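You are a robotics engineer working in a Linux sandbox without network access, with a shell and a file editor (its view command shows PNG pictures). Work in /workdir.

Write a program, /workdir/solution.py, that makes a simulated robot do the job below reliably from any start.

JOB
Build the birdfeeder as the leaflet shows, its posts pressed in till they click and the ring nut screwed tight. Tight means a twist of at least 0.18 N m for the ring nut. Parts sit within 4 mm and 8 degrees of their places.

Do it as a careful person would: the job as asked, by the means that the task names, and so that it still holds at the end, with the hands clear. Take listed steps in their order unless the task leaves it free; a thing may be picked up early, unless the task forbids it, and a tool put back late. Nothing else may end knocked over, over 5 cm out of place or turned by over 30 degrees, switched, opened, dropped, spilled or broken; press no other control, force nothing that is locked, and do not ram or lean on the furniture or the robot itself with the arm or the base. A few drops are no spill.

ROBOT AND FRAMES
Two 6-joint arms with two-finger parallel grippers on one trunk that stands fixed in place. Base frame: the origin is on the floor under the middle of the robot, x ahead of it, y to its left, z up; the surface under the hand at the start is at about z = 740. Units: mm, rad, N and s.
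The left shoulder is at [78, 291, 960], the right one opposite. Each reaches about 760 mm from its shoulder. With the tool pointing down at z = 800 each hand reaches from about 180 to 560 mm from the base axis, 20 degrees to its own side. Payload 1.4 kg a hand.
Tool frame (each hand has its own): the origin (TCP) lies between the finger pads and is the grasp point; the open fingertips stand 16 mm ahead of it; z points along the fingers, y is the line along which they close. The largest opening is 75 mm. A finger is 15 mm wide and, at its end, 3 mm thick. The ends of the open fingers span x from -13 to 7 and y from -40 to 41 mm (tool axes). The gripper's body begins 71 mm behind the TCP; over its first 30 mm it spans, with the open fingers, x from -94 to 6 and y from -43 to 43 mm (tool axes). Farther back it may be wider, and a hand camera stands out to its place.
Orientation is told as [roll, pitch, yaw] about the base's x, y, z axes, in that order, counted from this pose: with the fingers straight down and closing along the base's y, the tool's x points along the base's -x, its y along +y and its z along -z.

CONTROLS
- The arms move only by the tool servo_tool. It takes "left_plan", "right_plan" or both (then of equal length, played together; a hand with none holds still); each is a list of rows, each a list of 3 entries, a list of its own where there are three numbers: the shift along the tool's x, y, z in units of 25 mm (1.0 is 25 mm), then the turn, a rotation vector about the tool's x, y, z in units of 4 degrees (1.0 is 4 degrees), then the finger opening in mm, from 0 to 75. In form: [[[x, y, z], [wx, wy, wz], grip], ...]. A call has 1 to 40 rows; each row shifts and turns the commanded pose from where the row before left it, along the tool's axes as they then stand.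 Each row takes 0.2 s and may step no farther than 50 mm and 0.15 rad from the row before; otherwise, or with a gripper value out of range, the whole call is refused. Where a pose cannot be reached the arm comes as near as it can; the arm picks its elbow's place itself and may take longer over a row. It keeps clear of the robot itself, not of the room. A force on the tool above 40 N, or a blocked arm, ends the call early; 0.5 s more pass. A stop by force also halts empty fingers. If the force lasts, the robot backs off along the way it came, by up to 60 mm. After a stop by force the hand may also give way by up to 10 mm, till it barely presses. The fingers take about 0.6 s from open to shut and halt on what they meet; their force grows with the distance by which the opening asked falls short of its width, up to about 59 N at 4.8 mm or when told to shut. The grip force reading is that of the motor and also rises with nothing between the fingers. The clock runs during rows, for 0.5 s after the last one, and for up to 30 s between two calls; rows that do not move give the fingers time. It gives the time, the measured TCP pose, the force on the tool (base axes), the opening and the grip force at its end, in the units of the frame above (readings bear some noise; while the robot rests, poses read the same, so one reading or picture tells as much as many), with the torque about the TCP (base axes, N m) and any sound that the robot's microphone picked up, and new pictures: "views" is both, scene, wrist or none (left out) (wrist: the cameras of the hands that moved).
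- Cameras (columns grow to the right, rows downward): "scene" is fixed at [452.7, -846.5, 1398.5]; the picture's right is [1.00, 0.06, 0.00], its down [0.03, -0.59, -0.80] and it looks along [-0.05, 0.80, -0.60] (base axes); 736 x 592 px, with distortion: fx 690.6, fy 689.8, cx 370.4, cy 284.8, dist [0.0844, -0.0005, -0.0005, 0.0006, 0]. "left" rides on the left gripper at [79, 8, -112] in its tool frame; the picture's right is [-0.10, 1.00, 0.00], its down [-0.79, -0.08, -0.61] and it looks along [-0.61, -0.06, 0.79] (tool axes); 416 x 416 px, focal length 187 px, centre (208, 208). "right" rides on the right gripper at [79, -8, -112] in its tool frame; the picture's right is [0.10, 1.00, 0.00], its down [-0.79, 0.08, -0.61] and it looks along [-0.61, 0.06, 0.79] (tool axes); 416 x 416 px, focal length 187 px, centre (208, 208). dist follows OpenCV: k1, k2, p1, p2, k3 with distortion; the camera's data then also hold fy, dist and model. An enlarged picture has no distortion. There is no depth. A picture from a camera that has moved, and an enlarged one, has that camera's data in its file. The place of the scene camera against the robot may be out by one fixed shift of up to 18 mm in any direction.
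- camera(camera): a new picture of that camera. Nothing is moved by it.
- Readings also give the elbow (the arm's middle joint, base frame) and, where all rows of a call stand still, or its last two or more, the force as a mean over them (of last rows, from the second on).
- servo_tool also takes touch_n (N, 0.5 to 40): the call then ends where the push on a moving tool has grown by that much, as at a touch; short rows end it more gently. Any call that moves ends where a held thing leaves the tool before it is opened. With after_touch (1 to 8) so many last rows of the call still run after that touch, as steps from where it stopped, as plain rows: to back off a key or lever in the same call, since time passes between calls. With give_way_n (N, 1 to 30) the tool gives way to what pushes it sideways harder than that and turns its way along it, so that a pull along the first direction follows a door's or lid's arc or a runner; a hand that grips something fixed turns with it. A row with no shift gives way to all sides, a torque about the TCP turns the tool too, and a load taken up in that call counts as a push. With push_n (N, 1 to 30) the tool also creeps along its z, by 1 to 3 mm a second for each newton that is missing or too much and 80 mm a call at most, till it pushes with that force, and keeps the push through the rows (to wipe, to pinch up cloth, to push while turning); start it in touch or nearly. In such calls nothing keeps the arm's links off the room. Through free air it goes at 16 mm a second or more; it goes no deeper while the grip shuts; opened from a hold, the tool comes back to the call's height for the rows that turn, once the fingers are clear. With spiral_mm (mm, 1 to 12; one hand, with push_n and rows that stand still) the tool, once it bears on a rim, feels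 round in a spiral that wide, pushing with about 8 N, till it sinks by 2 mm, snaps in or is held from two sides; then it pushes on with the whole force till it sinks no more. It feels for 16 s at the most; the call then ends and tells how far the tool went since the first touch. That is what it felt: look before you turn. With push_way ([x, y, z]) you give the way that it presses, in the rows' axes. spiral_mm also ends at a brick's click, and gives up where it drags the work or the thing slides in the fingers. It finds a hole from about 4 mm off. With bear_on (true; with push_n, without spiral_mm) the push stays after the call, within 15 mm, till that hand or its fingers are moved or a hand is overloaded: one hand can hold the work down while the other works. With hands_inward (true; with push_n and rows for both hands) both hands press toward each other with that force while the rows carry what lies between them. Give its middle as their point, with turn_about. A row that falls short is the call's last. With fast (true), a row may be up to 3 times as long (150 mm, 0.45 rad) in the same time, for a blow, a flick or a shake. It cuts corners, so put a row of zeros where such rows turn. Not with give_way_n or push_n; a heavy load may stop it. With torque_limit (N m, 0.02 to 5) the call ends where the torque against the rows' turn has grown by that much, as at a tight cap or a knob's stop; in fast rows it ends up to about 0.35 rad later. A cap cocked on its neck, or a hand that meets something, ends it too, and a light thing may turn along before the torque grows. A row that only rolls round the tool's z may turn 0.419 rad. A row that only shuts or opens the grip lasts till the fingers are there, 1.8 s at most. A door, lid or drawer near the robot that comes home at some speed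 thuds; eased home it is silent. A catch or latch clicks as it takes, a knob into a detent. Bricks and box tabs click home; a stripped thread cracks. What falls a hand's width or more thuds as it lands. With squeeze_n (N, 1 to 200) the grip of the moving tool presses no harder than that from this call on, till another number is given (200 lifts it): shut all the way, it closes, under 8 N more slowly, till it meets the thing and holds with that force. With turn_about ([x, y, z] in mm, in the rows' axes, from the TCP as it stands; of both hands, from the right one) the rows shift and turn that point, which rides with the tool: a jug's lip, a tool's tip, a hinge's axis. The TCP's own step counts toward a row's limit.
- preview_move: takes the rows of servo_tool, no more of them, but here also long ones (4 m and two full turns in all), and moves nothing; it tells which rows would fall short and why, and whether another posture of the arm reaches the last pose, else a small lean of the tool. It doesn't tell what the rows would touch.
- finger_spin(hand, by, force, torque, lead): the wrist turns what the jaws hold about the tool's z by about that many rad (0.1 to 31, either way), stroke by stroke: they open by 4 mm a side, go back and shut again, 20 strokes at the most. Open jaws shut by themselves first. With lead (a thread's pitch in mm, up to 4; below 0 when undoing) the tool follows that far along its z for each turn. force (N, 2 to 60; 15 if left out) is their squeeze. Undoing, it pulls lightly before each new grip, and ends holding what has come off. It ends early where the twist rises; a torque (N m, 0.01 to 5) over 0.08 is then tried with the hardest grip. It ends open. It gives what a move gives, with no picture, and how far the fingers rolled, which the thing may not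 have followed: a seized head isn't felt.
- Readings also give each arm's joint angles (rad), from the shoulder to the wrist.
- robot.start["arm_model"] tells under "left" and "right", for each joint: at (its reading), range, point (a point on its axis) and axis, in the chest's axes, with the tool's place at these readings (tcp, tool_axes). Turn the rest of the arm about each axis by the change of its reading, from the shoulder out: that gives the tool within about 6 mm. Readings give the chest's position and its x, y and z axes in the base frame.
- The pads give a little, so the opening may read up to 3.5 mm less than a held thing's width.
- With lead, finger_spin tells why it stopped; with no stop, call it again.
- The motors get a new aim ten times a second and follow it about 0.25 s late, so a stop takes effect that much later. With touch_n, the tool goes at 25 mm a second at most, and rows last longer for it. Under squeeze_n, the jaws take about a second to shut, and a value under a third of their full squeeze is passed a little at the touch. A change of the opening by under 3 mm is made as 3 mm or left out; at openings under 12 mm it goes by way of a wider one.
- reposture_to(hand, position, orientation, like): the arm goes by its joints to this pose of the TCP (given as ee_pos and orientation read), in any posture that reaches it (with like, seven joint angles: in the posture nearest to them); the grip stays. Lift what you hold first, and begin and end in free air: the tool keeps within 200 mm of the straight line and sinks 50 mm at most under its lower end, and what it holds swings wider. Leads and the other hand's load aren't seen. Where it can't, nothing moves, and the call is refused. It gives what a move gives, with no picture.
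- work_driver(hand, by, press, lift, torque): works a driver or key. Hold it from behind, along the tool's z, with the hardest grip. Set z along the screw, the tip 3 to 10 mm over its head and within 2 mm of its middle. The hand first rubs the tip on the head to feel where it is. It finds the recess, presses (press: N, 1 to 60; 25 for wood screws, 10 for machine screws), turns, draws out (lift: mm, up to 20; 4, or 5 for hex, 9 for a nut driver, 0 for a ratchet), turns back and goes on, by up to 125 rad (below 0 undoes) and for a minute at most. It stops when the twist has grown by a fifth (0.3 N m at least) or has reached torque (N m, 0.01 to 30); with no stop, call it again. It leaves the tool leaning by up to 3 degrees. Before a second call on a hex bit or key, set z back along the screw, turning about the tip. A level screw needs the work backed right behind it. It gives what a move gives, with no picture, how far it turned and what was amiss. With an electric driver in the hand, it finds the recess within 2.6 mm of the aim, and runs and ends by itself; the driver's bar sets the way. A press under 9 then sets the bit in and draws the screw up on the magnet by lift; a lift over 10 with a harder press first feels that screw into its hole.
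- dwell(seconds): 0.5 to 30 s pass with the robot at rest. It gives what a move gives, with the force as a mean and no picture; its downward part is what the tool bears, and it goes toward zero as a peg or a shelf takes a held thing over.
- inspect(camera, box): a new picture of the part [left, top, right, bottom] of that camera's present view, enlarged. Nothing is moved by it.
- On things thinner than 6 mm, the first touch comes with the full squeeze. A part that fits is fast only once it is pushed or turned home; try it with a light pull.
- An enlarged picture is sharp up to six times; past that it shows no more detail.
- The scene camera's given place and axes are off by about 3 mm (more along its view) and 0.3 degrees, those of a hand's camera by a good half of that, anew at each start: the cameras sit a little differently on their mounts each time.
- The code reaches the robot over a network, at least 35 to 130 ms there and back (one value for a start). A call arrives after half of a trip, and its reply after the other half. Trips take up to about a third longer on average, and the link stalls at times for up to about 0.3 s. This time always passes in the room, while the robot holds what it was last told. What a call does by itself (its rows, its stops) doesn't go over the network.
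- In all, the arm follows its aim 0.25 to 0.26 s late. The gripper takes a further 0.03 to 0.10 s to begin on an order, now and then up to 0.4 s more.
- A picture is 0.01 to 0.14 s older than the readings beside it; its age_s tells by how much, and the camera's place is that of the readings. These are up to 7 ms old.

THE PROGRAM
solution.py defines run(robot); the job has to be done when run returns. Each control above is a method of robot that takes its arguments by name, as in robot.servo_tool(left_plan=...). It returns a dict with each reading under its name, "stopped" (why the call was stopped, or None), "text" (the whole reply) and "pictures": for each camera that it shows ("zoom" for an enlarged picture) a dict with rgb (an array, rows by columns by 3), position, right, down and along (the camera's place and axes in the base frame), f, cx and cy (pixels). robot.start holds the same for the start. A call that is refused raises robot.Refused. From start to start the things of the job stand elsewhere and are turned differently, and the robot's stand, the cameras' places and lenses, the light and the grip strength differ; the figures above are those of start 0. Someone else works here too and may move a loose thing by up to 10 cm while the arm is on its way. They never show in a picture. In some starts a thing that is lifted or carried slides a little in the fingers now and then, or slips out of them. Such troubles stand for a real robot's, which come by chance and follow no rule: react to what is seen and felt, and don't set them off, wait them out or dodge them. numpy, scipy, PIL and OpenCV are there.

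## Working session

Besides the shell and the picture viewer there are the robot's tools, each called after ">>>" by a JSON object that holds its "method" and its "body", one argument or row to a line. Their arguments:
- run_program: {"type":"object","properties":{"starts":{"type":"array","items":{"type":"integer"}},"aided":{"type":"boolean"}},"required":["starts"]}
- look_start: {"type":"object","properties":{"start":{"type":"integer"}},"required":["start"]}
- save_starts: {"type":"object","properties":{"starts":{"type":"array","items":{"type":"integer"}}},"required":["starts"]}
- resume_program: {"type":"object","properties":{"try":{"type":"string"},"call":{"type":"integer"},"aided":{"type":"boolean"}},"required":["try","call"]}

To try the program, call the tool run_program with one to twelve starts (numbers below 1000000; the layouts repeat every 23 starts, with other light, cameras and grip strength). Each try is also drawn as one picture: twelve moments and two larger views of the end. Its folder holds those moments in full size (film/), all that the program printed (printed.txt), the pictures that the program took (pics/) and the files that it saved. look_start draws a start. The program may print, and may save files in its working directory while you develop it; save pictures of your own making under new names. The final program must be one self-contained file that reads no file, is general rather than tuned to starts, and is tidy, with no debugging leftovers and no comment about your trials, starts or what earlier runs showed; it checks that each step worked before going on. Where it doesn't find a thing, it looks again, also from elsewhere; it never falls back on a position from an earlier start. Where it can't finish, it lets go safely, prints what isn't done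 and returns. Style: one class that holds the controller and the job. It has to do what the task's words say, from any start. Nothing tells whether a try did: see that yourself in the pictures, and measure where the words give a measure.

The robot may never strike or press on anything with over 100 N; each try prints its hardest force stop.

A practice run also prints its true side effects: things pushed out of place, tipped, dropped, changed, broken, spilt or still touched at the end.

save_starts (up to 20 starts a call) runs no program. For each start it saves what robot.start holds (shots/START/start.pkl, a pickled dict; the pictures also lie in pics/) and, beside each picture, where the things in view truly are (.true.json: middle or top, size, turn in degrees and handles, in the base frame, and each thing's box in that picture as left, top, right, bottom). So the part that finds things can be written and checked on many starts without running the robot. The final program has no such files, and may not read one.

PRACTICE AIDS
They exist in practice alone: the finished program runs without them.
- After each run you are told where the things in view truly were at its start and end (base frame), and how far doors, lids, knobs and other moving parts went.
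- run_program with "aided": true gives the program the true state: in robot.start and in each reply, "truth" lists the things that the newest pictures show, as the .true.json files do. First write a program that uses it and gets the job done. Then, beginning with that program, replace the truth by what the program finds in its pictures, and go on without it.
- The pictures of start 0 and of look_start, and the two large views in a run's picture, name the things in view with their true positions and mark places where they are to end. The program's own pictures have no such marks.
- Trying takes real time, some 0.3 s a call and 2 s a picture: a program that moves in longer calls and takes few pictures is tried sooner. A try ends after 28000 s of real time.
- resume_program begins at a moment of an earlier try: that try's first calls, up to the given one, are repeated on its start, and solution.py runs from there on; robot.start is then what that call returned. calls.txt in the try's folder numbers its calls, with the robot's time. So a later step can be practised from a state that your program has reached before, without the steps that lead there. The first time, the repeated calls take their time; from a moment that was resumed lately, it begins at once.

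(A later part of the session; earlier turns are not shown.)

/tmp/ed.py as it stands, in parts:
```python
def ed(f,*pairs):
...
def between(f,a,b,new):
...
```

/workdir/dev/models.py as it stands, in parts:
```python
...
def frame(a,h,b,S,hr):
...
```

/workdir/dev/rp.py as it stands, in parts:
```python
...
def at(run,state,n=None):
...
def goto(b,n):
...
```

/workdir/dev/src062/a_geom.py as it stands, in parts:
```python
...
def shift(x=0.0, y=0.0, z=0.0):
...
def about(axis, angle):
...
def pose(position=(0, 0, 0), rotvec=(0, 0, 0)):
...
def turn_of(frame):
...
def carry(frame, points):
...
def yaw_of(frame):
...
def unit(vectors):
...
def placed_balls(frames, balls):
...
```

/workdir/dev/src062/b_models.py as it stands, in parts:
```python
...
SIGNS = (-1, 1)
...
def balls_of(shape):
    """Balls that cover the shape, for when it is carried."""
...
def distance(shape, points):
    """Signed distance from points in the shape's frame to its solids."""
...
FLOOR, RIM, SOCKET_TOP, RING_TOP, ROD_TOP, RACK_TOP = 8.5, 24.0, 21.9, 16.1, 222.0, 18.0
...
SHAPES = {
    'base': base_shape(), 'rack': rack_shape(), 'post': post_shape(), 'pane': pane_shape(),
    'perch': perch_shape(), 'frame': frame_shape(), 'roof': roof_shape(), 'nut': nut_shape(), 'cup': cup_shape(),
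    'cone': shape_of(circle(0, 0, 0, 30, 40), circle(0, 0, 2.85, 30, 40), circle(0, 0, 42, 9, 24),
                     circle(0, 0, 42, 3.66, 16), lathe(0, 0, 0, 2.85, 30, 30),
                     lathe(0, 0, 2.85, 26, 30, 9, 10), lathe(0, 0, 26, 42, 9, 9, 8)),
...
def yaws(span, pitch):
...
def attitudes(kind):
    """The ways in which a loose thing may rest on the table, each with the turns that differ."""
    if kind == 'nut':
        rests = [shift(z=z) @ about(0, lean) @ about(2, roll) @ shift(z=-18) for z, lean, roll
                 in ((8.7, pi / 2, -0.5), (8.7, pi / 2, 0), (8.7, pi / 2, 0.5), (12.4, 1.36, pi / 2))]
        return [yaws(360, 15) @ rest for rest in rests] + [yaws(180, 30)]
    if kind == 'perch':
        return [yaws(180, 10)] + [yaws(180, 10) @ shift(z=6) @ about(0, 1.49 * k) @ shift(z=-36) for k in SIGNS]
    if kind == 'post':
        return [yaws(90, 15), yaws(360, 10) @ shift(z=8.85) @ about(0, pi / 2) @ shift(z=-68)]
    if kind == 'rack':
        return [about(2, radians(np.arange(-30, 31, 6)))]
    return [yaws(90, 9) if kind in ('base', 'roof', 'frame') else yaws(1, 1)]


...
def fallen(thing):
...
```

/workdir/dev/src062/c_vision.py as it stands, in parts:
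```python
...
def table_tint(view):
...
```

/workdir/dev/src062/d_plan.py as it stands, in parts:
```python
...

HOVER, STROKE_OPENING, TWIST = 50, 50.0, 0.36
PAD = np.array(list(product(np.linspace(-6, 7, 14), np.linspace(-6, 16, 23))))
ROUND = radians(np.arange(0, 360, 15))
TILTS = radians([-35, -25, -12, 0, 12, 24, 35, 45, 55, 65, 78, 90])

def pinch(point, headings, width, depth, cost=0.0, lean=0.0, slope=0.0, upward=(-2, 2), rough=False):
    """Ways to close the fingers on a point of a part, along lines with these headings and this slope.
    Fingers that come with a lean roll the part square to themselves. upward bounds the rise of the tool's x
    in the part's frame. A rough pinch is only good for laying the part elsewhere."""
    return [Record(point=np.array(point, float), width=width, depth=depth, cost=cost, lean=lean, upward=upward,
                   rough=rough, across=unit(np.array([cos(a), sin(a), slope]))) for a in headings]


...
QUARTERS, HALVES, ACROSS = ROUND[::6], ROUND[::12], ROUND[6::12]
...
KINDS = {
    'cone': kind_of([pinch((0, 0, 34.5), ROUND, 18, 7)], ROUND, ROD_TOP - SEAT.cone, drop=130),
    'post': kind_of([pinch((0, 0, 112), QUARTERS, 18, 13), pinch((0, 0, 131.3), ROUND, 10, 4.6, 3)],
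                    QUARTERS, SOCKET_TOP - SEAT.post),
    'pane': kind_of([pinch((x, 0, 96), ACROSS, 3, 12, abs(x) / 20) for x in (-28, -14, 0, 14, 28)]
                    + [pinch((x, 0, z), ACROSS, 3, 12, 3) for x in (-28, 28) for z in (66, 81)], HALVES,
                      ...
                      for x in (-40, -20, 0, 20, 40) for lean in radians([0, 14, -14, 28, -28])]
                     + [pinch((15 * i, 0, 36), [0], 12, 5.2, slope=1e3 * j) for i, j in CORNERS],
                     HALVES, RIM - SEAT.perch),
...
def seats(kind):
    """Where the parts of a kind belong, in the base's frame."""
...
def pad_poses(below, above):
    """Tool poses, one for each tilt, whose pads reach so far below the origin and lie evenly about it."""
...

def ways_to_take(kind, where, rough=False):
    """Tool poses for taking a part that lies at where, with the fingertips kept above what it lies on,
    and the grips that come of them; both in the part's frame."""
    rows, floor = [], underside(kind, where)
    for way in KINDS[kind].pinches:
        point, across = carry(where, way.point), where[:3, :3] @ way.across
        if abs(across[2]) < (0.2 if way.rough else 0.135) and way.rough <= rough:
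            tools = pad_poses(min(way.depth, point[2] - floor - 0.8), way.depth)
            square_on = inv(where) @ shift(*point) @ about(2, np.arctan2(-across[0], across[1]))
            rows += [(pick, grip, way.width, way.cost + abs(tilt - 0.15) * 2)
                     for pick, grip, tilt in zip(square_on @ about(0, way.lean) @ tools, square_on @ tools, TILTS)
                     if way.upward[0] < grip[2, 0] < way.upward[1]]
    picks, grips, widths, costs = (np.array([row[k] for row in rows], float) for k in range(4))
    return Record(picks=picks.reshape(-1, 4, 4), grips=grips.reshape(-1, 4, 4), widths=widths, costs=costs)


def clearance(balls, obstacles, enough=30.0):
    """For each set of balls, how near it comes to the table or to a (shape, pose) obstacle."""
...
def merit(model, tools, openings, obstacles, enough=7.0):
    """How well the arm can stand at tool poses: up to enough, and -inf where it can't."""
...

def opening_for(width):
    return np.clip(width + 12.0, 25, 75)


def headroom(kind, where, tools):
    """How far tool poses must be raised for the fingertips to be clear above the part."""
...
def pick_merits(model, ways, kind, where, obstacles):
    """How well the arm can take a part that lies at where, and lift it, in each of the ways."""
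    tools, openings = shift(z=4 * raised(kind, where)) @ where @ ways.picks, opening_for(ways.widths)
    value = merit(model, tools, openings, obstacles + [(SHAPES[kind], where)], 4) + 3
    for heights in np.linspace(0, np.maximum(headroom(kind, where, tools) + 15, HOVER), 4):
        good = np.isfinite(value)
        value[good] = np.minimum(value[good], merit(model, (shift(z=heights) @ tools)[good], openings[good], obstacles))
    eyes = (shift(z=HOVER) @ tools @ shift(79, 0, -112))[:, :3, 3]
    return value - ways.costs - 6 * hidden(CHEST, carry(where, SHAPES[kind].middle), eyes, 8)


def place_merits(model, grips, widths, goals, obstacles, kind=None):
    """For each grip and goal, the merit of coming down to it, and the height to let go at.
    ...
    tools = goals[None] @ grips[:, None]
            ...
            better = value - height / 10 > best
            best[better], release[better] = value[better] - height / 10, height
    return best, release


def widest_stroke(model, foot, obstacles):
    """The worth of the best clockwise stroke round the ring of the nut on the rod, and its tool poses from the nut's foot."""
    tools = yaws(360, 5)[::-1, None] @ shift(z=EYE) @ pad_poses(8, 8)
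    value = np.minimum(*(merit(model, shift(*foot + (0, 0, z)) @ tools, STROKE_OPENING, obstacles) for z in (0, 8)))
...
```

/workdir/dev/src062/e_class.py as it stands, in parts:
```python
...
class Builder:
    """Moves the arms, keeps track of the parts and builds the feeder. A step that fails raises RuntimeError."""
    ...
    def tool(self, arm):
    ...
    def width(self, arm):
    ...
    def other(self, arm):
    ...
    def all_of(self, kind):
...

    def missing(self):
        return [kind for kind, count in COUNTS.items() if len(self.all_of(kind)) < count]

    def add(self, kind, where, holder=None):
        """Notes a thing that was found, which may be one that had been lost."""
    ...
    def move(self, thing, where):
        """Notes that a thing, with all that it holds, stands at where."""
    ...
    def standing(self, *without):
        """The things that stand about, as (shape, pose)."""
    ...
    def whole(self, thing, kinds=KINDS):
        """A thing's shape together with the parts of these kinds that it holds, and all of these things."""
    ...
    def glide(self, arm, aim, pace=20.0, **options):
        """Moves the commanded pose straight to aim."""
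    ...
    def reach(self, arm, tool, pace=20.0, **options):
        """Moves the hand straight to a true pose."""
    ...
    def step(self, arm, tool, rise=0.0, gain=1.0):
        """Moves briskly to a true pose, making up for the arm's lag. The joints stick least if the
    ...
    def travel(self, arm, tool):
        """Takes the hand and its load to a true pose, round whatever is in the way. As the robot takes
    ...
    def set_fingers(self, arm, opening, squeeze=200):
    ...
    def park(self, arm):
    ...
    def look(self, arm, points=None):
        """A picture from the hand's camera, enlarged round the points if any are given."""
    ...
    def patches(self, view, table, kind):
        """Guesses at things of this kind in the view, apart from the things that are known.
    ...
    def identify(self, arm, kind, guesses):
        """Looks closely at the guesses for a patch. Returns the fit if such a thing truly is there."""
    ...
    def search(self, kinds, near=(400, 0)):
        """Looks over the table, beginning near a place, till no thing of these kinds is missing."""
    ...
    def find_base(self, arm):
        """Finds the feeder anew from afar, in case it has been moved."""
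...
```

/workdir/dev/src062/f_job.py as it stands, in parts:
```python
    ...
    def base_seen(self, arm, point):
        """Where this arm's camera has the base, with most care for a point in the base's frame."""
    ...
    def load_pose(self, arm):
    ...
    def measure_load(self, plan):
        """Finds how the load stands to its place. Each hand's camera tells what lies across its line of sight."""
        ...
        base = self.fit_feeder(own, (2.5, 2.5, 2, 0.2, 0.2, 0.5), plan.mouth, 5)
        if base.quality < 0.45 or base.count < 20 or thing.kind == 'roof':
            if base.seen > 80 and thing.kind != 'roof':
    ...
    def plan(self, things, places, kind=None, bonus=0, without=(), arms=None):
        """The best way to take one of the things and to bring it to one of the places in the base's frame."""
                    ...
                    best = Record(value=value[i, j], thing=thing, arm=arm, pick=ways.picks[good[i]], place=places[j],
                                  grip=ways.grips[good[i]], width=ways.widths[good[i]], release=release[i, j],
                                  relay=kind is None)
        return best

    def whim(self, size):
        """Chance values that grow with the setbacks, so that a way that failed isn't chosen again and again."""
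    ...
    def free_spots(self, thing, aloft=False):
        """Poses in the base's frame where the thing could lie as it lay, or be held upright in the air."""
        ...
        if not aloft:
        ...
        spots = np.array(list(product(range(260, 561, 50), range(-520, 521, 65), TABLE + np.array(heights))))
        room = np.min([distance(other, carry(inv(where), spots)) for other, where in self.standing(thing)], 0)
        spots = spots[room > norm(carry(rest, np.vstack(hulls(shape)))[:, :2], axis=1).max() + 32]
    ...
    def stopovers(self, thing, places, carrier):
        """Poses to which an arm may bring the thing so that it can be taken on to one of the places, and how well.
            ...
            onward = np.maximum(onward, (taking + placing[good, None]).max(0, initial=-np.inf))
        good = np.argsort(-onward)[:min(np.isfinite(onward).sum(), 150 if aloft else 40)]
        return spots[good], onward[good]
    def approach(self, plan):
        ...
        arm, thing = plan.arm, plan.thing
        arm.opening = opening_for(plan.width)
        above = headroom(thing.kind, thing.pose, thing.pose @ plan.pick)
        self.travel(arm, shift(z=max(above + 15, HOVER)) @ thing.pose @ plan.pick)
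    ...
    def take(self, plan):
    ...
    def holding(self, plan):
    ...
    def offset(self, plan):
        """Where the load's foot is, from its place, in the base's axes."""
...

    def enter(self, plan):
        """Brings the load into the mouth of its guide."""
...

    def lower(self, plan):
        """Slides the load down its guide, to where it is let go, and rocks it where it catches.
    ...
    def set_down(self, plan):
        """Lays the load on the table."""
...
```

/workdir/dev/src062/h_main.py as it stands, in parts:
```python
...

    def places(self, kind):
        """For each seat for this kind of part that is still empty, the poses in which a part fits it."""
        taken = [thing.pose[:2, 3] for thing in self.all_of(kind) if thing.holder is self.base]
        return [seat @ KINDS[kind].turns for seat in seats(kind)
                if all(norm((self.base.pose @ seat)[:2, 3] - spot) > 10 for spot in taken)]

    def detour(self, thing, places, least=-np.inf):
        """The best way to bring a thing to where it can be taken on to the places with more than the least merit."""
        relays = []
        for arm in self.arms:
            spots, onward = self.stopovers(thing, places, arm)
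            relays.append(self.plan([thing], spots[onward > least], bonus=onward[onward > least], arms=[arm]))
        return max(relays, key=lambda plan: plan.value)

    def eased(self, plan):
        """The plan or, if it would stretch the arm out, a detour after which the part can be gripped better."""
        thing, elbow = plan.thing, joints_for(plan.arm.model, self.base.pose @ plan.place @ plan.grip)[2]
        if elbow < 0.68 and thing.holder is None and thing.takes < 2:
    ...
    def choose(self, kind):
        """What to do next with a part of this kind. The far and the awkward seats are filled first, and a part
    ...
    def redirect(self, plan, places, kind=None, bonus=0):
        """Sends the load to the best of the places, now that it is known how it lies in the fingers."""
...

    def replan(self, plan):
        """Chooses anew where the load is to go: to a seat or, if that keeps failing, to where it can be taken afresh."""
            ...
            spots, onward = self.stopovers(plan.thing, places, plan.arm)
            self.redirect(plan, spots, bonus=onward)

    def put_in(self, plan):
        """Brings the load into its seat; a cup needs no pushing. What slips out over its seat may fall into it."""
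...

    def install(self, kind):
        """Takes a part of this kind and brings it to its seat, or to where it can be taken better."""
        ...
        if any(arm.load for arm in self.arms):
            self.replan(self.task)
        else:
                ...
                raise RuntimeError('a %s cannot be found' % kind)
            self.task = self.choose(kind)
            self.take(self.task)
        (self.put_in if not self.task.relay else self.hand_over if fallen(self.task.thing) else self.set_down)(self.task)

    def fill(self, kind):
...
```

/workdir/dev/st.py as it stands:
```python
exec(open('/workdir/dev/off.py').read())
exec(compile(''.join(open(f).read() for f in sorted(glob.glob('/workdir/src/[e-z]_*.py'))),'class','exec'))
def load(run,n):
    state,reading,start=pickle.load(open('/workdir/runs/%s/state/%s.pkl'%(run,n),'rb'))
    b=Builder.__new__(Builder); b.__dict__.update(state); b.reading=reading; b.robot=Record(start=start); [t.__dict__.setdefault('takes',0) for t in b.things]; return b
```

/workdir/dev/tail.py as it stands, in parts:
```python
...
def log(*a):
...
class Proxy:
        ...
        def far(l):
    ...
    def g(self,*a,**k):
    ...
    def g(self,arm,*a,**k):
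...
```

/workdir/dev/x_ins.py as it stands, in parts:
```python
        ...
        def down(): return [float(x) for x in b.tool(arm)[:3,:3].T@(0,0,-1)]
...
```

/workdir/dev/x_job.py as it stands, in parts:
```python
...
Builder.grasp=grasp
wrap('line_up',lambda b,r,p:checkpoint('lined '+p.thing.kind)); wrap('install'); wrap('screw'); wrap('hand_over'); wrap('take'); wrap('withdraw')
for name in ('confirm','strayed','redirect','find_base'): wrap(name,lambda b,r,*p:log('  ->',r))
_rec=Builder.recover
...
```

```bash
cd /workdir; grep -n "RAISED" runs/062_start15/log.txt | grep -v install | head -3 | cut -c1-150; awk -F'[][ ]' '$2>=150 && $2<=420' runs/062_start15/log.txt | grep -v "measure_load $\|CHECKPOINT\|  -> None\|line_up $\|fit_feeder\|install RAISED" | sed 's/ [0-9]*w\]/]/' | cut -c1-230 | awk '/plan|redirect|RAISED|reach|held|eye|->/ || /glide<enter/' | head -70
```

```text
150:[163 270s 384w] line_up RAISED the base was not where it had been
151:[163 270s 384w] line_up RAISED the base was not where it had been
300:[257 378s 651w] enter RAISED the post does not go in
[150 248s] plan   post
[150 248s]   plan left v5.4 [578.35 -37.91] -75/55/0 -> [45. 45.] 15/54/0 rel 0.0 grip [ -1.76   6.56 141.61]
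[150 248s] plan   post
[150 248s]   plan left v8.9 [578.35 -37.91] 0/55/0 -> [-45.  45.] -89/55/0 rel 0.0 grip [ -3.81   0.   113.91]
[150 248s] plan   post
[150 248s]   plan left v9.8 [578.35 -37.91] 0/55/0 -> [-45. -45.] -89/55/0 rel 0.0 grip [ -3.81   0.   113.91]
[150 248s] plan   post
[150 248s]   plan right v9.8 [ 577.96 -247.91] 0/35/0 -> [ 45. -45.] 90/34/0 rel 0.0 grip [ -2.46   0.   116.12]
[159 262s]   held 7.6 [-0.8   0.   -0.11 -0.   -0.    0.  ]
[163 270s] line_up RAISED the base was not where it had been
[163 270s] line_up RAISED the base was not where it had been
[167 275s] redirect   post
[167 275s]   -> True
[172 289s]   eye [-232.18  -66.14  118.5 ] -17/49/0
[187 302s]     glide<enter [ 5.09  1.18 13.17] rot [-1.17 -0.34 -0.43] F [-0.2, 1.4, 5.1] lag [-0.28  0.86 -5.67] w 7.6
[203 313s]     glide<enter [ 5.36  0.18 13.38] rot [-1.12 -0.36 -0.02] F [-1.0, 2.4, 6.5] lag [-0.11  1.5  -4.72] w 7.6
[216 322s]     glide<enter [ 7.07  2.14 14.19] rot [-1.7  -1.04 -0.51] F [-0.6, 0.4, 6.3] lag [-0.44  2.13 -5.82] w 7.6
[226 330s]     glide<enter [ 4.53  0.5  13.21] rot [-1.44 -0.78 -0.62] F [-1.1, 0.7, 5.2] lag [-0.19  1.79 -4.07] w 7.6
[233 335s]     glide<enter [ 4.19  2.1  13.63] rot [-0.16 -0.67 -0.33] F [-0.1, 0.8, 5.7] lag [ 0.44  2.37 -5.23] w 7.6
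[243 347s]     glide<enter [ 5.2   0.19 12.93] rot [-0.84 -0.22 -0.28] F [0.5, 0.9, 4.5] lag [ 0.85  2.2  -4.95] w 7.6
[250 361s]     glide<enter [ 8.62  5.44 18.96] rot [-4.14 -2.28 -1.22] F [-1.4, 0.6, 7.8] lag [-0.3   3.84 -9.04] w 7.6
[257 378s] enter RAISED the post does not go in
[260 379s]     glide<reach [-1.69 -0.73 34.07] rot [0.56 0.41 1.14] F [0.6, -0.5, -2.1] lag [ 0.79 -0.9   2.55] w 7.6
[262 382s] redirect   post
[262 382s]   -> True
[267 394s]   eye [-183.94 -207.9   157.72] 48/50/0
[290 451s]    reply {'left hand out of reach, approached as far as the arm can': 'row 1 (row 1: joint 4 at its end (1 is at the shoulder); short by 6.0 mm and 0.052 rad)'} []
[291 460s]    reply {'left hand out of reach, approached as far as the arm can': 'row 1 (row 1: joint 4 at its end (1 is at the shoulder); short by 10.0 mm and 0.105 rad)'} []
[291 460s] enter RAISED the left hand met something
[294 462s]     glide<reach [-11.46   5.46  38.02] rot [5.59 4.24 4.58] F [0.8, 0.0, -3.6] lag [0.49 0.26 4.22] w 7.6
[296 464s] redirect   post
[296 464s]   -> False
[296 464s] redirect  
[296 464s]   -> False
[298 469s]    reply {'left hand out of reach, approached as far as the arm can': 'row 2 (row 2: joint 4 at its end (1 is at the shoulder); short by 12.0 mm and 0.087 rad)'} []
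[298 470s] line_up RAISED the left arm was stopped on its way
[298 470s] line_up RAISED the left arm was stopped on its way
[302 474s] redirect  
[302 474s]   -> False
[304 479s]    reply {'left hand out of reach, approached as far as the arm can': 'row 2 (row 2: joint 4 at its end (1 is at the shoulder); short by 8.0 mm and 0.052 rad)'} []
[304 480s] line_up RAISED the left arm was stopped on its way
[304 480s] line_up RAISED the left arm was stopped on its way
[308 484s] redirect  
[308 484s]   -> False
[310 489s]    reply {'left hand out of reach, approached as far as the arm can': 'row 2 (row 2: joint 4 at its end (1 is at the shoulder); short by 11.0 mm and 0.087 rad)'} []
[310 490s] line_up RAISED the left arm was stopped on its way
[310 490s] line_up RAISED the left arm was stopped on its way
[314 494s] redirect  
[314 494s]   -> False
[316 499s]    reply {'left hand out of reach, approached as far as the arm can': 'row 2 (row 2: joint 4 at its end (1 is at the shoulder); short by 13.0 mm and 0.087 rad)'} []
[316 500s] line_up RAISED the left arm was stopped on its way
[316 500s] line_up RAISED the left arm was stopped on its way
[318 500s] redirect  
[318 500s]   -> True
[320 511s]     glide<reach [-2.36 -2.61 12.56] rot [ 0.84  0.27 -0.42] F [-2.8, 4.3, 2.0] lag [ 1.88 -0.29  1.27] w 7.6
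```

```bash
cd /workdir; python3 - <<'E'
import re,glob
for f in sorted(glob.glob('runs/0[4-6][0-9]_*/log.txt')):
    kind=None; on=False
    for l in open(f):
        m=re.search(r'\] install (\w+)$',l.strip())
        if m:
            if on: print(f[5:-8],'touches',n,'looks',k,'raised',r,'next',m.group(1))
            kind=m.group(1); on=False
        m=re.search(r'held ([\d.]+)',l)
        if m and kind=='post' and float(m.group(1))<12: on=True; n=k=0; r=[]
        if on: n+='glide<enter' in l; k+=' seen ' in l; r+=[l.split('RAISED')[1].strip()] if 'install RAISED' in l else []
E
```

```text
048_start0 touches 3 looks 15 raised [] next post
048_start1 touches 1 looks 4 raised [] next post
048_start3 touches 1 looks 3 raised [] next post
048_start5 touches 0 looks 0 raised ['the base was not where it had been'] next post
048_start6 touches 1 looks 6 raised [] next post
049_start1 touches 1 looks 3 raised [] next post
049_start3 touches 1 looks 7 raised [] next post
049_start6 touches 1 looks 5 raised [] next post
050_start24 touches 2 looks 6 raised [] next post
050_start26 touches 2 looks 7 raised [] next post
050_start29 touches 1 looks 6 raised [] next post
062_start15 touches 0 looks 0 raised ['the base was not where it had been'] next post
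062_start17 touches 2 looks 6 raised [] next post
062_start19 touches 1 looks 4 raised [] next post
062_start20 touches 2 looks 9 raised [] next post
```

```bash
cd /workdir; grep "CHECKPOINT" runs/062_start15/log.txt | head -8; cat > /tmp/t9.py <<'E'
exec(open('/workdir/dev/rp.py').read())
import re,sys
run=sys.argv[1]; n0=int(sys.argv[2]); n1=int(sys.argv[3])
calls=[int(l[1:].split()[0]) for l in open('/workdir/runs/%s/log.txt'%run) if l.rstrip().endswith('] measure_load')]
for play in (0.4,2.0):
    b=at(run,n0); KINDS['post'].play=play; p=b.task
    for n in [c for c in calls if n0<=c<n1]:
        goto(b,n); b.measure_load(p)
        o,best,base,placing,own,side=b.DBG; near,far=best.DBG
        rel=inv(p.thing.grip@inv(p.grip))
        print(play,n,b.offset(p).round(1),'yawerr %.1f'%np.degrees(yaw_of(inv(b.base.pose@p.place)@b.load_pose(p.arm))),'ingrip',np.degrees(turn_of(rel)).round(1),'q %.2f/%d %.2f/%d'%(near.quality,near.count,far.quality,far.count),'base %.2f/%d'%(base.quality,base.count),'d %.0f'%best.discord,flush=True)
E
python3 /tmp/t9.py 062_start15 177 205
```

```text
[106 189s 246w] CHECKPOINT survey
[127 216s 292w] CHECKPOINT lined cone
[150 248s 345w] CHECKPOINT placed cone
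[163 270s 384w] CHECKPOINT trouble
[177 296s 442w] CHECKPOINT lined post
[257 378s 651w] CHECKPOINT trouble
[272 404s 723w] CHECKPOINT lined post
[291 460s 884w] CHECKPOINT trouble
0.4 178 [ 0.2  1.  15.1] yawerr -0.2 ingrip [-0.   0.2 -0. ] q 0.75/82 0.86/96 base 0.96/190 d 1
0.4 181 [-0.2  2.1 17.5] yawerr -0.2 ingrip [-0.1  0.2 -0. ] q 0.79/87 0.80/86 base 0.98/191 d 1
0.4 184 [-0.7 -0.1 15.3] yawerr -0.1 ingrip [-0.   0.1 -0. ] q 0.76/83 0.83/92 base 0.95/191 d 3
0.4 188 [-3.6 -2.9 16.8] yawerr -0.1 ingrip [2. 1. 0.] q 0.61/68 0.86/94 base 0.95/178 d 5
0.4 191 [-2.   1.6 14.6] yawerr 0.1 ingrip [2.2 1.1 0. ] q 0.75/80 0.81/88 base 0.98/182 d 1
0.4 194 [-1.4  1.1 16.2] yawerr 0.2 ingrip [2.2 1.  0. ] q 0.73/78 0.79/88 base 0.97/177 d 2
0.4 197 [ 0.9 -1.7 15.2] yawerr 0.1 ingrip [2.2 1.  0.1] q 0.75/79 0.80/89 base 0.96/166 d 2
0.4 200 [ 0.8 -0.3 15.1] yawerr 0.1 ingrip [2.3 1.  0.1] q 0.76/81 0.82/91 base 0.96/168 d 2
0.4 204 [-1.7 -3.3 16.4] yawerr 0.3 ingrip [4.4 1.8 0.4] q 0.75/76 0.80/89 base 0.95/153 d 6
2.0 178 [ 0.2  1.  15.1] yawerr -0.3 ingrip [-0.1  0.2 -0.1] q 0.73/80 0.86/96 base 0.96/190 d 1
2.0 181 [-0.2  2.  17.5] yawerr -0.4 ingrip [-0.   0.2 -0.3] q 0.80/88 0.81/87 base 0.98/191 d 1
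2.0 184 [-0.7 -0.1 15.4] yawerr -0.4 ingrip [ 0.1  0.2 -0.3] q 0.76/83 0.83/92 base 0.95/191 d 3
2.0 188 [-3.3 -3.2 17.2] yawerr 0.2 ingrip [1.8 1.2 0.3] q 0.74/78 0.83/90 base 0.95/177 d 4
2.0 191 [-2.   1.7 14.6] yawerr 0.3 ingrip [2.1 1.1 0.3] q 0.73/78 0.79/89 base 0.98/181 d 2
2.0 194 [-1.4  1.  16.3] yawerr 0.6 ingrip [2.1 1.1 0.5] q 0.73/77 0.79/88 base 0.98/178 d 2
2.0 197 [ 1.  -1.8 15.3] yawerr 0.8 ingrip [2.1 1.1 0.8] q 0.75/79 0.78/87 base 0.97/166 d 2
2.0 200 [ 0.8 -0.4 15.2] yawerr 1.0 ingrip [2.2 1.  1. ] q 0.77/82 0.82/91 base 0.96/168 d 2
2.0 204 [-1.6 -3.4 16.5] yawerr 1.2 ingrip [3.7 1.7 1.3] q 0.79/78 0.81/88 base 0.95/153 d 4
```

```bash
cd /workdir; cat > /tmp/e1.py <<'E'
exec(open('/workdir/dev/ed.py').read())
# skewed pinches, openings
ed('d_plan.py',
'''def pinch(point, headings, width, depth, cost=0.0, lean=0.0, slope=0.0, upward=(-2, 2), rough=False):
    """Ways to close the fingers on a point of a part, along lines with these headings and this slope.
    Fingers that come with a lean roll the part square to themselves. upward bounds the rise of the tool's x
    in the part's frame. A rough pinch is only good for laying the part elsewhere."""
    return [Record(point=np.array(point, float), width=width, depth=depth, cost=cost, lean=lean, upward=upward,
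                   rough=rough, across=unit(np.array([cos(a), sin(a), slope]))) for a in headings]
''','''def pinch(point, headings, width, depth, cost=0.0, lean=0.0, skew=0.0, slope=0.0, upward=(-2, 2), rough=False):
    """Ways to close the fingers on a point of a part, along lines with these headings and this slope.
    Fingers that come with a lean or a skew turn the part square to themselves. upward bounds the rise of the
    tool's x in the part's frame. A rough pinch is only good for laying the part elsewhere."""
    return [Record(point=np.array(point, float), across=unit(np.array([cos(a), sin(a), slope])), width=width,
                   opening=opening_for(width + 36 * abs(skew)), askew=about(2, skew) @ about(0, lean), depth=depth,
                   cost=cost, upward=upward, rough=rough) for a in headings]
''',
'''def opening_for(width):
    return np.clip(width + 12.0, 25, 75)


''','',
'''def pinch(''','''def opening_for(width):
    return np.clip(width + 12.0, 25, 75)


def pinch(''',
'''                     + [pinch((15 * i, 0, 36)''','''                     + [pinch((x, 0, 36), ACROSS, 12, 8, 16, lean, skew)
                        for x in (-25, 0, 25) for lean in radians([0, 20, -20]) for skew in radians([30, -30])]
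                     + [pinch((15 * i, 0, 36)''',
'''            rows += [(pick, grip, way.width, way.cost + abs(tilt - 0.15) * 2)
                     for pick, grip, tilt in zip(square_on @ about(0, way.lean) @ tools, square_on @ tools, TILTS)
                     if way.upward[0] < grip[2, 0] < way.upward[1]]
    picks, grips, widths, costs = (np.array([row[k] for row in rows], float) for k in range(4))
    return Record(picks=picks.reshape(-1, 4, 4), grips=grips.reshape(-1, 4, 4), widths=widths, costs=costs)
''','''            rows += [(pick, grip, way.width, way.opening, way.cost + abs(tilt - 0.15) * 2)
                     for pick, grip, tilt in zip(square_on @ way.askew @ tools, square_on @ tools, TILTS)
                     if way.upward[0] < grip[2, 0] < way.upward[1]]
    picks, grips, widths, openings, costs = (np.array([row[k] for row in rows], float) for k in range(5))
    return Record(picks=picks.reshape(-1, 4, 4), grips=grips.reshape(-1, 4, 4), widths=widths, openings=openings, costs=costs)
''',
'''where @ ways.picks, opening_for(ways.widths)''','''where @ ways.picks, ways.openings''',
# line of sight
'''            best[better], release[better] = value[better] - height / 10, height
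    return best, release
''','''            best[better], release[better] = value[better] - height / 10, height
    if kind and np.isfinite(best).any():
        good = np.isfinite(best)
        sight = placed_balls(shift(z=KINDS[kind].mouth) @ tools[good], LINE_OF_SIGHT)
        best[good] += np.clip(clearance(sight, obstacles, 0), -12, 0) / 2
    return best, release
''',
'''ROUND = radians(''','''LINE_OF_SIGHT = np.linspace((68, 0, -95, 4), (20, 0, -22, 14), 7)
ROUND = radians(''',
'''def ways_to_take(''','''RIM_GRIPS = np.vstack([about(2, side) @ shift(x, 107, RIM - 4) @ about(2, turn) @ pad_poses(5, 4)[2:9]
                       for side in QUARTERS for x in (-78, 0, 78) for turn in HALVES])


def ways_to_take(''',
'''HOVER, STROKE_OPENING, TWIST = 50, 50.0, 0.36''','''HOVER, FARTHEST, RIM_OPENING, STROKE_OPENING, TWIST = 50, 595, 38.0, 50.0, 0.36''')
ed('b_models.py',
'''        return [yaws(180, 10)] + [yaws(180, 10) @ shift(z=6) @ about(0, 1.49 * k) @ shift(z=-36) for k in SIGNS]''',
'''        return [yaws(180, 10)] + [yaws(180, 10) @ shift(z=6) @ about(0, roll) @ shift(z=-36) for roll in (-1.49, 1.49, pi)]''')
ed('f_job.py',
'''        if base.quality < 0.45 or base.count < 20 or thing.kind == 'roof':''',
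'''        if base.quality < (0.45 if base.count >= 20 else 0.7) or base.count < 6 or thing.kind == 'roof':''',
'''width=ways.widths[good[i]], release=release[i, j],
                                  relay=kind is None)''','''width=ways.widths[good[i]], opening=ways.openings[good[i]],
                                  release=release[i, j], relay=kind is None)''',
'''        arm.opening = opening_for(plan.width)
''','''        arm.opening = plan.opening
''',
'''        good = np.argsort(-onward)[:min(np.isfinite(onward).sum(), 150 if aloft else 40)]''',
'''        good = np.argsort(-onward)[:np.isfinite(onward).sum()]''')
between('f_job.py','    def enter(self, plan):','    def lower(','''    def aim_at_mouth(self, plan, aside):
        """Brings the load, by sight, to just above the mouth of its guide, or so far aside from it."""
        for attempt in range(10):
            if not self.holding(plan):
                raise RuntimeError('the %s has left the hand' % plan.thing.kind)
            self.measure_load(plan)
            if norm((self.offset(plan) - aside)[:2]) < 0.8 + 0.15 * attempt:
                return
            goal = shift(*self.base.pose[:3, :3] @ aside) @ self.goal(plan, KINDS[plan.thing.kind].mouth + 2.5)
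            self.step(plan.arm, goal, 12, 0.8)
        raise RuntimeError('the %s cannot be held over its place' % plan.thing.kind)

    def enter(self, plan):
        """Brings the load into the mouth of its guide. If it keeps meeting the edge, tries in a spiral round it."""
        arm, kind = plan.arm, KINDS[plan.thing.kind]
        self.step(arm, self.goal(plan, kind.mouth + 2.5))
        for misses in range(13):
            self.aim_at_mouth(plan, 0.85 * max(misses - 2, 0) ** 0.5 * np.array([cos(2.4 * misses), sin(2.4 * misses), 0]))
            aim = arm.aim
            self.glide(arm, shift(z=kind.inside - 2.5 - self.offset(plan)[2]) @ aim, 5, touch_n=8)
            if self.offset(plan)[2] < kind.inside:
                return
            self.play(arm, [shift(z=height) @ aim for height in (12, 12, 6, 0)])
        raise RuntimeError('the %s does not go in' % plan.thing.kind)

''')
ed('h_main.py',
'''        relays = []
        for arm in self.arms:
            spots, onward = self.stopovers(thing, places, arm)
            relays.append(self.plan([thing], spots[onward > least], bonus=onward[onward > least], arms=[arm]))
''','''        relays = []
        if thing.pose[2, 2] < -0.9:
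            tipped = shift(z=8) @ thing.pose @ shift(z=36) @ about(0, radians([-50, 50])) @ shift(z=-36)
            return self.plan([thing], inv(self.base.pose) @ tipped)
        for arm in self.arms:
            spots, onward = self.stopovers(thing, places, arm)
            count = min((onward > least).sum(), 150 if fallen(thing) else 40)
            relays.append(self.plan([thing], spots[:count], bonus=onward[:count], arms=[arm]))
''',
'''to the places with more than the least merit."""''','''to the places with more than the least merit.
        A perch that stands on its head is only tipped over."""''',
'''            self.redirect(plan, spots, bonus=onward)
''','''            if not self.redirect(plan, spots, bonus=onward):
                self.redirect(plan, self.free_spots(plan.thing))
''',
'''            self.task = self.choose(kind)
            self.take(self.task)
        (self.put_in if not self.task.relay else self.hand_over if fallen(self.task.thing) else self.set_down)(self.task)
''','''            if self.places('perch') and self.failures < 4:
                self.draw_nearer()
            self.task = self.choose(kind)
            self.take(self.task)
        aloft = self.task.place[2, 3] > 100
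        (self.put_in if not self.task.relay else self.hand_over if aloft else self.set_down)(self.task)
''',
'''    def install(self, kind):''','''    def way_nearer(self):
        """If the feeder's far side is out of reach: a shift that mends that and for which there is room,
        with the arm and the grip on the rim that are best for it."""
        excess = carry(self.base.pose, RIM_GRIPS[:, :3, 3].reshape(4, -1, 3).mean(1))[:, 0].max() - FARTHEST
        if excess < 0:
            return None
        parts, tools = self.whole(self.base)[1], self.base.pose @ RIM_GRIPS
        others = np.vstack([placed_balls(where, balls_of(shape)) for shape, where in self.standing(*parts)])
        for more, aside in product((22, 12, 5), (0, -15, 15, -30, 30, -50, 50)):
            way = np.array([-excess - more, aside, 0])
            room = [(distance(SHAPES['base'], carry(inv(self.base.pose), others[:, :3] - share * way)) - others[:, 3]).min()
                    for share in (0, 0.3, 0.65, 1)]
            if min(room) >= min(room[0] - 1, 6):
                lever = np.abs(np.cross((tools - self.base.pose)[:, :3, 3], unit(way))[:, 2])
                value = np.array([np.min([merit(arm.model, shift(z=z) @ where, RIM_OPENING, obstacles) for z in (0, 25, HOVER)
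                                          for where, obstacles in ((tools, self.obstacles()),
                                                                   (shift(*way) @ tools, self.obstacles(None, *parts)))], 0)
                                  for arm in self.arms]) - lever / 20 + self.whim(len(tools))
                if np.isfinite(value).any():
                    arm, grip = np.unravel_index(value.argmax(), value.shape)
                    return shift(*way), self.arms[arm], RIM_GRIPS[grip]
        return None

    def draw_nearer(self):
        """Draws the feeder toward the robot by its rim, if need be."""
        if not (found := self.way_nearer()):
            return
        way, arm, grip = found
        self.park(self.other(arm))
        arm.opening = RIM_OPENING
        self.travel(arm, self.base.pose @ shift(z=HOVER) @ grip)
        self.move(self.base, self.base_seen(arm, grip[:3, 3]))
        for height in (18, 0):
            self.step(arm, self.base.pose @ shift(z=height) @ grip)
        self.set_fingers(arm, 0, 30)
        self.play(arm, [arm.aim] * 2)
        if not 11 < self.width(arm) < 19:
            raise RuntimeError('the rim of the base was not gripped well')
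        start = self.tool(arm)
        self.glide(arm, way @ arm.aim, 4)
        self.move(self.base, shift(*(self.tool(arm) - start)[:2, 3]) @ self.base.pose)
        self.set_fingers(arm, RIM_OPENING)
        self.reach(arm, shift(z=HOVER) @ self.tool(arm), 12)
        self.find_base(arm)

    def install(self, kind):''')
E
python3 /tmp/e1.py; sed -i "s/^for name in ('confirm','strayed','redirect','find_base')/for name in ('confirm','strayed','redirect','find_base','way_nearer')/; s/^wrap('line_up',lambda b,r,p:checkpoint/wrap('draw_nearer'); wrap('line_up',lambda b,r,p:checkpoint/" dev/x_job.py; ./build.sh job; python3 -V
cat > /tmp/f2.py <<'E'
exec(open('/workdir/dev/rp.py').read())
import time
def ty(T):
    z=T[:3,2]; y=T[:3,1]; yaw=np.arctan2(-y[0],y[1]); return '%d/%d/%d'%(np.degrees(yaw),np.degrees(np.arctan2(z[0]*cos(yaw)+z[1]*sin(yaw),-z[2])),np.degrees(np.arcsin(y[2])))
b=load('062_start17',716); b.failures=0
for t in b.things:
    if t.kind=='perch': t.lost=False; print(t.pose[:3,3],t.holder is b.base)
t0=time.time(); p=b.choose('perch'); print(p.arm.name,p.value,ty(p.thing.pose@p.pick),p.pick[:3,3],p.opening,p.relay,p.place[:3,3],time.time()-t0)
for run in sorted(glob.glob('/workdir/runs/062_*')+glob.glob('/workdir/runs/050_*')):
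    n=int(open(run+'/state/index.txt').readline().split()[0]); b=load(run.split('/')[-1],n); t0=time.time()
    r=b.way_nearer(); print(run[14:],b.base.pose[:2,3].round(),np.degrees(yaw_of(b.base.pose)).round(),r and (r[0][:2,3],r[1].name,r[2][:3,3],ty(b.base.pose@r[2])),'%.1f'%(time.time()-t0))
E
python3 /tmp/f2.py
```

```text
2384 solution.py
Python 3.13.15
[ 479.09 -130.25  749.85] True
[587.06 -24.23 750.63] True
[ 729.52 -367.85  741.27] False
[481.04  83.74 750.7 ] True
right -7.157636610885504 42/56/-20 [-27.91   4.43  42.48] 42.84955592153876 False [  -0.  -107.     8.5] 0.03626084327697754
050_start23 [432. 102.] -90.0 None 0.0
050_start24 [512.  72.] -102.0 (array([-43.07, -15.  ]), 'left', array([  -5.38, -107.  ,   32.12]), '-102/35/0') 0.1
050_start25 [464. 139.] 80.0 None 0.0
050_start26 [438.   5.] 178.0 None 0.0
050_start27 [452. 144.] -83.0 None 0.0
050_start28 [429.  66.] 95.0 None 0.0
050_start29 [479.  -5.] 91.0 None 0.0
050_start30 [349.  26.] -92.0 None 0.0
050_start31 [441.  43.] -98.0 None 0.0
050_start32 [422. -64.] 175.0 None 0.0
050_start33 [357.  51.] -92.0 None 0.0
050_start34 [410.  17.] -88.0 None 0.0
062_start12 [437. -32.] -87.0 None 0.0
062_start13 [414.  88.] -84.0 None 0.0
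062_start14 [339.   3.] -93.0 None 0.0
062_start15 [484. 154.] -90.0 None 0.0
062_start16 [433. -46.] -90.0 None 0.0
062_start17 [476. -24.] -90.0 None 0.0
062_start18 [510.  85.] -177.0 None 0.1
062_start19 [434.   1.] -90.0 None 0.0
062_start20 [423.  22.] -90.0 None 0.0
062_start21 [474. -50.] -83.0 None 0.0
062_start22 [510. 142.] 92.0 (array([-43.48,   0.  ]), 'left', array([  6.36, 107.  ,  31.26]), '-88/45/0') 0.1
062_start35 [437. -33.] -87.0 None 0.0
```

```bash
cd /workdir; cat > /tmp/f3.py <<'E'
exec(open('/workdir/dev/rp.py').read())
def ty(T):
    z=T[:3,2]; y=T[:3,1]; yaw=np.arctan2(-y[0],y[1]); return '%d/%d/%d'%(np.degrees(yaw),np.degrees(np.arctan2(z[0]*cos(yaw)+z[1]*sin(yaw),-z[2])),np.degrees(np.arcsin(y[2])))
for run in ('062_start18','062_start22','062_start15'):
  ns=[int(l.split()[0]) for l in open('/workdir/runs/'+run+'/state/index.txt')]
  for n in ns[:30:2]:
    b=load(run,n); b.failures=0
    if any(a.load for a in b.arms): continue
    r=b.way_nearer(); print(run,n,b.base.pose[:2,3].round(),r and (r[0][:2,3],r[1].name,r[2][:3,3],ty(b.base.pose@r[2])))
    if n==ns[0]: print([(t.kind,*carry(t.pose,SHAPES[t.kind].middle)[:2].round().astype(int).tolist()) for t in b.things if t.holder is None])
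E
python3 /tmp/f3.py
```

```text
062_start18 127 [510.  85.] None
[('base', 510, 85), ('rack', 442, -238), ('roof', 500, 402), ('frame', 298, 479), ('cup', 376, 258), ('washer', 262, 84), ('nut', 287, 231), ('cone', 510, 264), ('cup', 643, 289), ('perch', 340, 42), ('perch', 395, -156), ('perch', 626, -146), ('perch', 266, -338)]
062_start18 162 [513.  79.] None
062_start18 197 [514.  83.] None
062_start18 243 [514.  82.] None
062_start18 283 [515.  81.] None
062_start18 316 [514.  82.] None
062_start18 360 [516.  83.] None
062_start18 399 [516.  82.] None
062_start18 444 [516.  80.] None
062_start18 477 [514.  83.] None
062_start18 506 [515.  84.] None
062_start18 545 [514.  81.] None
062_start18 584 [515.  81.] None
062_start18 617 [516.  83.] (array([-50.16,   0.  ]), 'left', array([107.  ,  -1.67,  32.11]), '-87/11/0')
062_start18 653 [515.  81.] (array([-48.79,   0.  ]), 'left', array([107.  ,  -1.67,  32.11]), '-88/12/0')
062_start22 137 [510. 142.] (array([-43.48,   0.  ]), 'left', array([  6.36, 107.  ,  31.26]), '-88/45/0')
[('base', 510, 142), ('rack', 429, -148), ('roof', 615, 535), ('frame', 403, 570), ('cone', 307, 295), ('cup', 570, 393), ('washer', 584, 315), ('nut', 477, 389), ('cup', 281, 57), ('perch', 299, -36), ('perch', 248, -203), ('perch', 483, -379), ('perch', 370, -364)]
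062_start22 170 [514. 141.] (array([-47.55,   0.  ]), 'left', array([  6.36, 107.  ,  31.26]), '-88/44/0')
062_start22 217 [513. 140.] (array([-46.99,   0.  ]), 'left', array([  6.36, 107.  ,  31.26]), '-88/45/0')
062_start22 284 [512. 140.] (array([-46.21,   0.  ]), 'left', array([  6.36, 107.  ,  31.26]), '-88/45/0')
062_start22 325 [511. 141.] (array([-45.08,   0.  ]), 'left', array([  6.36, 107.  ,  31.26]), '-88/45/0')
062_start22 380 [512. 140.] (array([-46.35,   0.  ]), 'left', array([  1.67, 107.  ,  32.11]), '-88/11/0')
062_start22 430 [516. 143.] (array([-49.26,   0.  ]), 'left', array([  1.67, 107.  ,  32.11]), '-88/11/0')
062_start22 474 [517. 141.] (array([-50.3,   0. ]), 'left', array([  1.67, 107.  ,  32.11]), '-87/11/0')
062_start22 510 [515. 140.] (array([-49.45,   0.  ]), 'left', array([  5.38, 107.  ,  32.12]), '-88/34/0')
062_start22 541 [520. 138.] (array([-53.43,   0.  ]), 'left', array([  1.67, 107.  ,  32.11]), '-87/12/0')
062_start22 573 [516. 141.] (array([-50.34,   0.  ]), 'left', array([  1.67, 107.  ,  32.11]), '-87/11/0')
062_start22 617 [517. 142.] (array([-50.53,   0.  ]), 'left', array([  1.67, 107.  ,  32.11]), '-88/11/0')
062_start15 106 [484. 154.] None
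[('base', 484, 154), ('rack', 475, -143), ('roof', 588, 560), ('frame', 360, 541), ('cup', 530, 328), ('cup', 311, 328), ('washer', 317, 273), ('nut', 402, 350), ('cone', 664, 233), ('perch', 315, 181), ('perch', 308, -46), ('perch', 674, -240), ('perch', 542, -371)]
062_start15 150 [486. 154.] None
```

```bash
cd /workdir; cat > /tmp/e2.py <<'E'
exec(open('/workdir/dev/ed.py').read())
between('h_main.py','    def way_nearer(self):','    def install(self, kind):','''    def in_the_way(self, way):
        """The things that the feeder would meet if it were shifted so."""
        def room(thing, share):
            balls = placed_balls(inv(shift(*share * way) @ self.base.pose) @ thing.pose, balls_of(SHAPES[thing.kind]))
            return (distance(SHAPES['base'], balls[:, :3]) - balls[:, 3]).min()

        return [thing for thing in self.things[1:] if thing.holder is None and not thing.lost
                and min(room(thing, share) for share in (0.3, 0.65, 1)) < min(room(thing, 0) - 1, 6)]

    def rim_grip(self, way):
        """The best arm and grip on the base's rim for shifting the feeder so."""
        tools = self.base.pose @ RIM_GRIPS
        ends = (tools, self.obstacles()), (shift(*way) @ tools, self.obstacles(None, *self.whole(self.base)[1]))
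        value = np.array([np.min([merit(arm.model, shift(z=height) @ end, RIM_OPENING, obstacles)
                                  for end, obstacles in ends for height in (0, 25, HOVER)], 0) for arm in self.arms])
        value += self.whim(len(tools)) - np.abs(np.cross((tools - self.base.pose)[:, :3, 3], unit(way))[:, 2]) / 20
        if not np.isfinite(value).any():
            raise RuntimeError('the rim of the base cannot be reached')
        arm, grip = np.unravel_index(value.argmax(), value.shape)
        return self.arms[arm], RIM_GRIPS[grip]

    def draw(self, way):
        """Shifts the feeder over the table by its rim."""
        arm, grip = self.rim_grip(way)
        self.park(self.other(arm))
        arm.opening = RIM_OPENING
        self.travel(arm, self.base.pose @ shift(z=HOVER) @ grip)
        self.move(self.base, self.base_seen(arm, grip[:3, 3]))
        for height in (18, 0):
            self.step(arm, self.base.pose @ shift(z=height) @ grip)
        self.set_fingers(arm, 0, 30)
        self.play(arm, [arm.aim] * 2)
        if not 11 < self.width(arm) < 19:
            raise RuntimeError('the rim of the base was not gripped well')
        start = self.tool(arm)
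        self.glide(arm, shift(*way) @ arm.aim, 4)
        self.move(self.base, shift(*(self.tool(arm) - start)[:2, 3]) @ self.base.pose)
        self.set_fingers(arm, RIM_OPENING)
        self.reach(arm, shift(z=HOVER) @ self.tool(arm), 12)
        self.find_base(arm)

    def draw_nearer(self, urgent):
        """Draws the feeder toward the robot if there is room. If it is urgent, parts in the way are laid aside."""
        ways = [np.array([-share * self.too_far(), aside, 0])
                for share in (1, 0.8, 0.6) for aside in (0, -15, 15, -30, 30)]
        way = min(ways, key=lambda way: sum(1 if thing.kind in KINDS else 9 for thing in self.in_the_way(way)))
        for thing in self.in_the_way(way):
            plan = urgent and thing.kind in KINDS and self.plan([thing], self.free_spots(thing))
            if not plan or not plan.thing:
                return
            self.take(plan)
            self.set_down(plan)
        self.draw(way)

''')
between('h_main.py','    def replan(self, plan):','    def put_in(','''    def replan(self, plan, kind):
        """Chooses anew where the load is to go: to a seat if it is of this kind or, if that keeps failing,
        to where it can be taken afresh. A pane cannot be laid down."""
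        if plan.thing.kind == kind:
            places = np.vstack(self.places(kind))
            if (self.failures < 4 or kind == 'pane') and self.redirect(plan, places, kind) or kind == 'pane':
                return
            spots, onward = self.stopovers(plan.thing, places, plan.arm)
            if self.redirect(plan, spots, bonus=onward):
                return
        self.redirect(plan, self.free_spots(plan.thing))

''')
ed('h_main.py','self.replan(self.task)','self.replan(self.task, kind)',
'''            if self.places('perch') and self.failures < 4:
                self.draw_nearer()
''','''            if self.too_far() and self.failures < 4:
                self.draw_nearer(kind == 'perch')
''',
'''    def places(self, kind):
        """For each seat for this kind of part that is still empty, the poses in which a part fits it."""
        taken = [thing.pose[:2, 3] for thing in self.all_of(kind) if thing.holder is self.base]
        return [seat @ KINDS[kind].turns for seat in seats(kind)
                if all(norm((self.base.pose @ seat)[:2, 3] - spot) > 10 for spot in taken)]

''','')
ed('e_class.py','''    def missing(self):''','''    def places(self, kind):
        """For each seat for this kind of part that is still empty, the poses in which a part fits it."""
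        taken = [thing.pose[:2, 3] for thing in self.all_of(kind) if thing.holder is self.base]
        return [seat @ KINDS[kind].turns for seat in seats(kind)
                if all(norm((self.base.pose @ seat)[:2, 3] - spot) > 10 for spot in taken)]

    def too_far(self):
        """By how much the feeder should come nearer for its empty seats to be within reach."""
        excess = max([(self.base.pose @ turns)[0, 0, 3] - FARTHEST for turns in self.places('perch')], default=0)
        return excess + 20 if excess > 0 else 0

    def missing(self):''')
ed('f_job.py','''        room = np.min([distance(other, carry(inv(where), spots)) for other, where in self.standing(thing)], 0)''',
'''        others = self.standing(thing) + [(SHAPES['base'], shift(-self.too_far()) @ self.base.pose)]
        room = np.min([distance(other, carry(inv(where), spots)) for other, where in others], 0)''')
E
python3 /tmp/e2.py; sed -i "s/,'way_nearer')/)/; s/wrap('draw_nearer');/wrap('draw_nearer'); wrap('draw',lambda b,r,w:log('  drawn',w,b.base.pose[:2,3]));/" dev/x_job.py; ./build.sh job
cat > /tmp/f3.py <<'E'
exec(open('/workdir/dev/rp.py').read())
def ty(T):
    z=T[:3,2]; y=T[:3,1]; yaw=np.arctan2(-y[0],y[1]); return '%d/%d/%d'%(np.degrees(yaw),np.degrees(np.arctan2(z[0]*cos(yaw)+z[1]*sin(yaw),-z[2])),np.degrees(np.arcsin(y[2])))
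Builder.take=lambda b,p: print('   take',p.thing.kind,p.thing.pose[:2,3],'->',(b.base.pose@p.place)[:2,3],p.value)
Builder.set_down=lambda b,p: b.move(p.thing,b.base.pose@p.place)
def draw(b,w): a,g=b.rim_grip(w); print('   draw',w,a.name,g[:3,3],ty(b.base.pose@g),[t.kind for t in b.in_the_way(w)])
Builder.draw=draw
for run,ns in (('062_start18',(127,545,653)),('062_start22',(137,573)),('062_start15',(257,))):
  for n in ns:
    b=load(run,n); b.failures=0; print(run,n,b.base.pose[:2,3].round(),b.too_far())
    b.draw_nearer(n>500)
# upside-down perch
b=at('062_start20',804); f=b.robot
for n in (810,815,820):
    goto(b,n); arm=b.arms[1]; v=b.look(arm); arm.table=table_tint(v)
    o=b.patches(v,arm.table,'perch')[0]; print([(round(g.score,2),g.pose[2,2].round(1)) for g in o])
    _f=fit; got=[]
    def fit(*a,**k): r=_f(*a,**k); got.append(r); return r
    r=b.identify(arm,'perch',o); fit=_f
    print(n,r and (r.quality,r.count,r.score,r.pose[:3,2],r.pose[:3,3]),[(round(g.quality,2),g.count,g.pose[2,2].round(1)) for g in got][:8])
    if r: break
b.add('perch',r.pose); b.failures=1; p=b.choose('perch'); print(p.arm.name,p.value,ty(p.thing.pose@p.pick),'->',ty(b.base.pose@p.place@p.grip),p.relay,p.place[2,3])
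E
python3 /tmp/f3.py
```

```text
2401 solution.py
062_start18 127 [510.  85.] 42.131137640763086
062_start18 545 [514.  81.] 46.33002803498562
   take perch [339.96  41.48] -> [ 360. -455.] 13.498059010689843
   draw [-46.33   0.     0.  ] left [107.    -1.67  32.11] -88/11/0 []
062_start18 653 [515.  81.] 46.706641574178775
   draw [-46.71   0.     0.  ] left [107.    -1.67  32.11] -88/12/0 []
062_start22 137 [510. 142.] 41.4499299953128
   draw [-41.45   0.     0.  ] left [  6.36 107.    31.26] -88/45/0 []
062_start22 573 [516. 141.] 48.394531665437285
   draw [-48.39   0.     0.  ] left [  1.67 107.    32.11] -87/11/0 []
062_start15 257 [516. 126.] 48.28436312445865
   draw [-48.28   0.     0.  ] left [   0.62 -107.     31.  ] -89/0/0 []
[(0.91, np.float64(1.0)), (0.81, np.float64(0.1)), (0.81, np.float64(0.1)), (0.81, np.float64(-1.0))]
810 (np.float64(0.967391304347826), np.int64(89), 0.5252788066864014, array([-0.  , -0.01, -1.  ]), array([ 571.26, -310.23,  780.27])) [(np.float64(0.97), np.int64(89), np.float64(-1.0)), (np.float64(0.53), np.int64(62), np.float64(0.1)), (np.float64(0.76), np.int64(61), np.float64(0.1)), (np.float64(0.28), np.int64(29), np.float64(1.0))]Traceback (most recent call last):
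  File "/tmp/f3.py", line 22, in <module>
    b.add('perch',r.pose); b.failures=1; p=b.choose('perch'); print(p.arm.name,p.value,ty(p.thing.pose@p.pick),'->',ty(b.base.pose@p.place@p.grip),p.relay,p.place[2,3])
                                           ~~~~~~~~^^^^^^^^^
  File "class", line 1037, in choose
RuntimeError: the perch cannot be brought to its place
```

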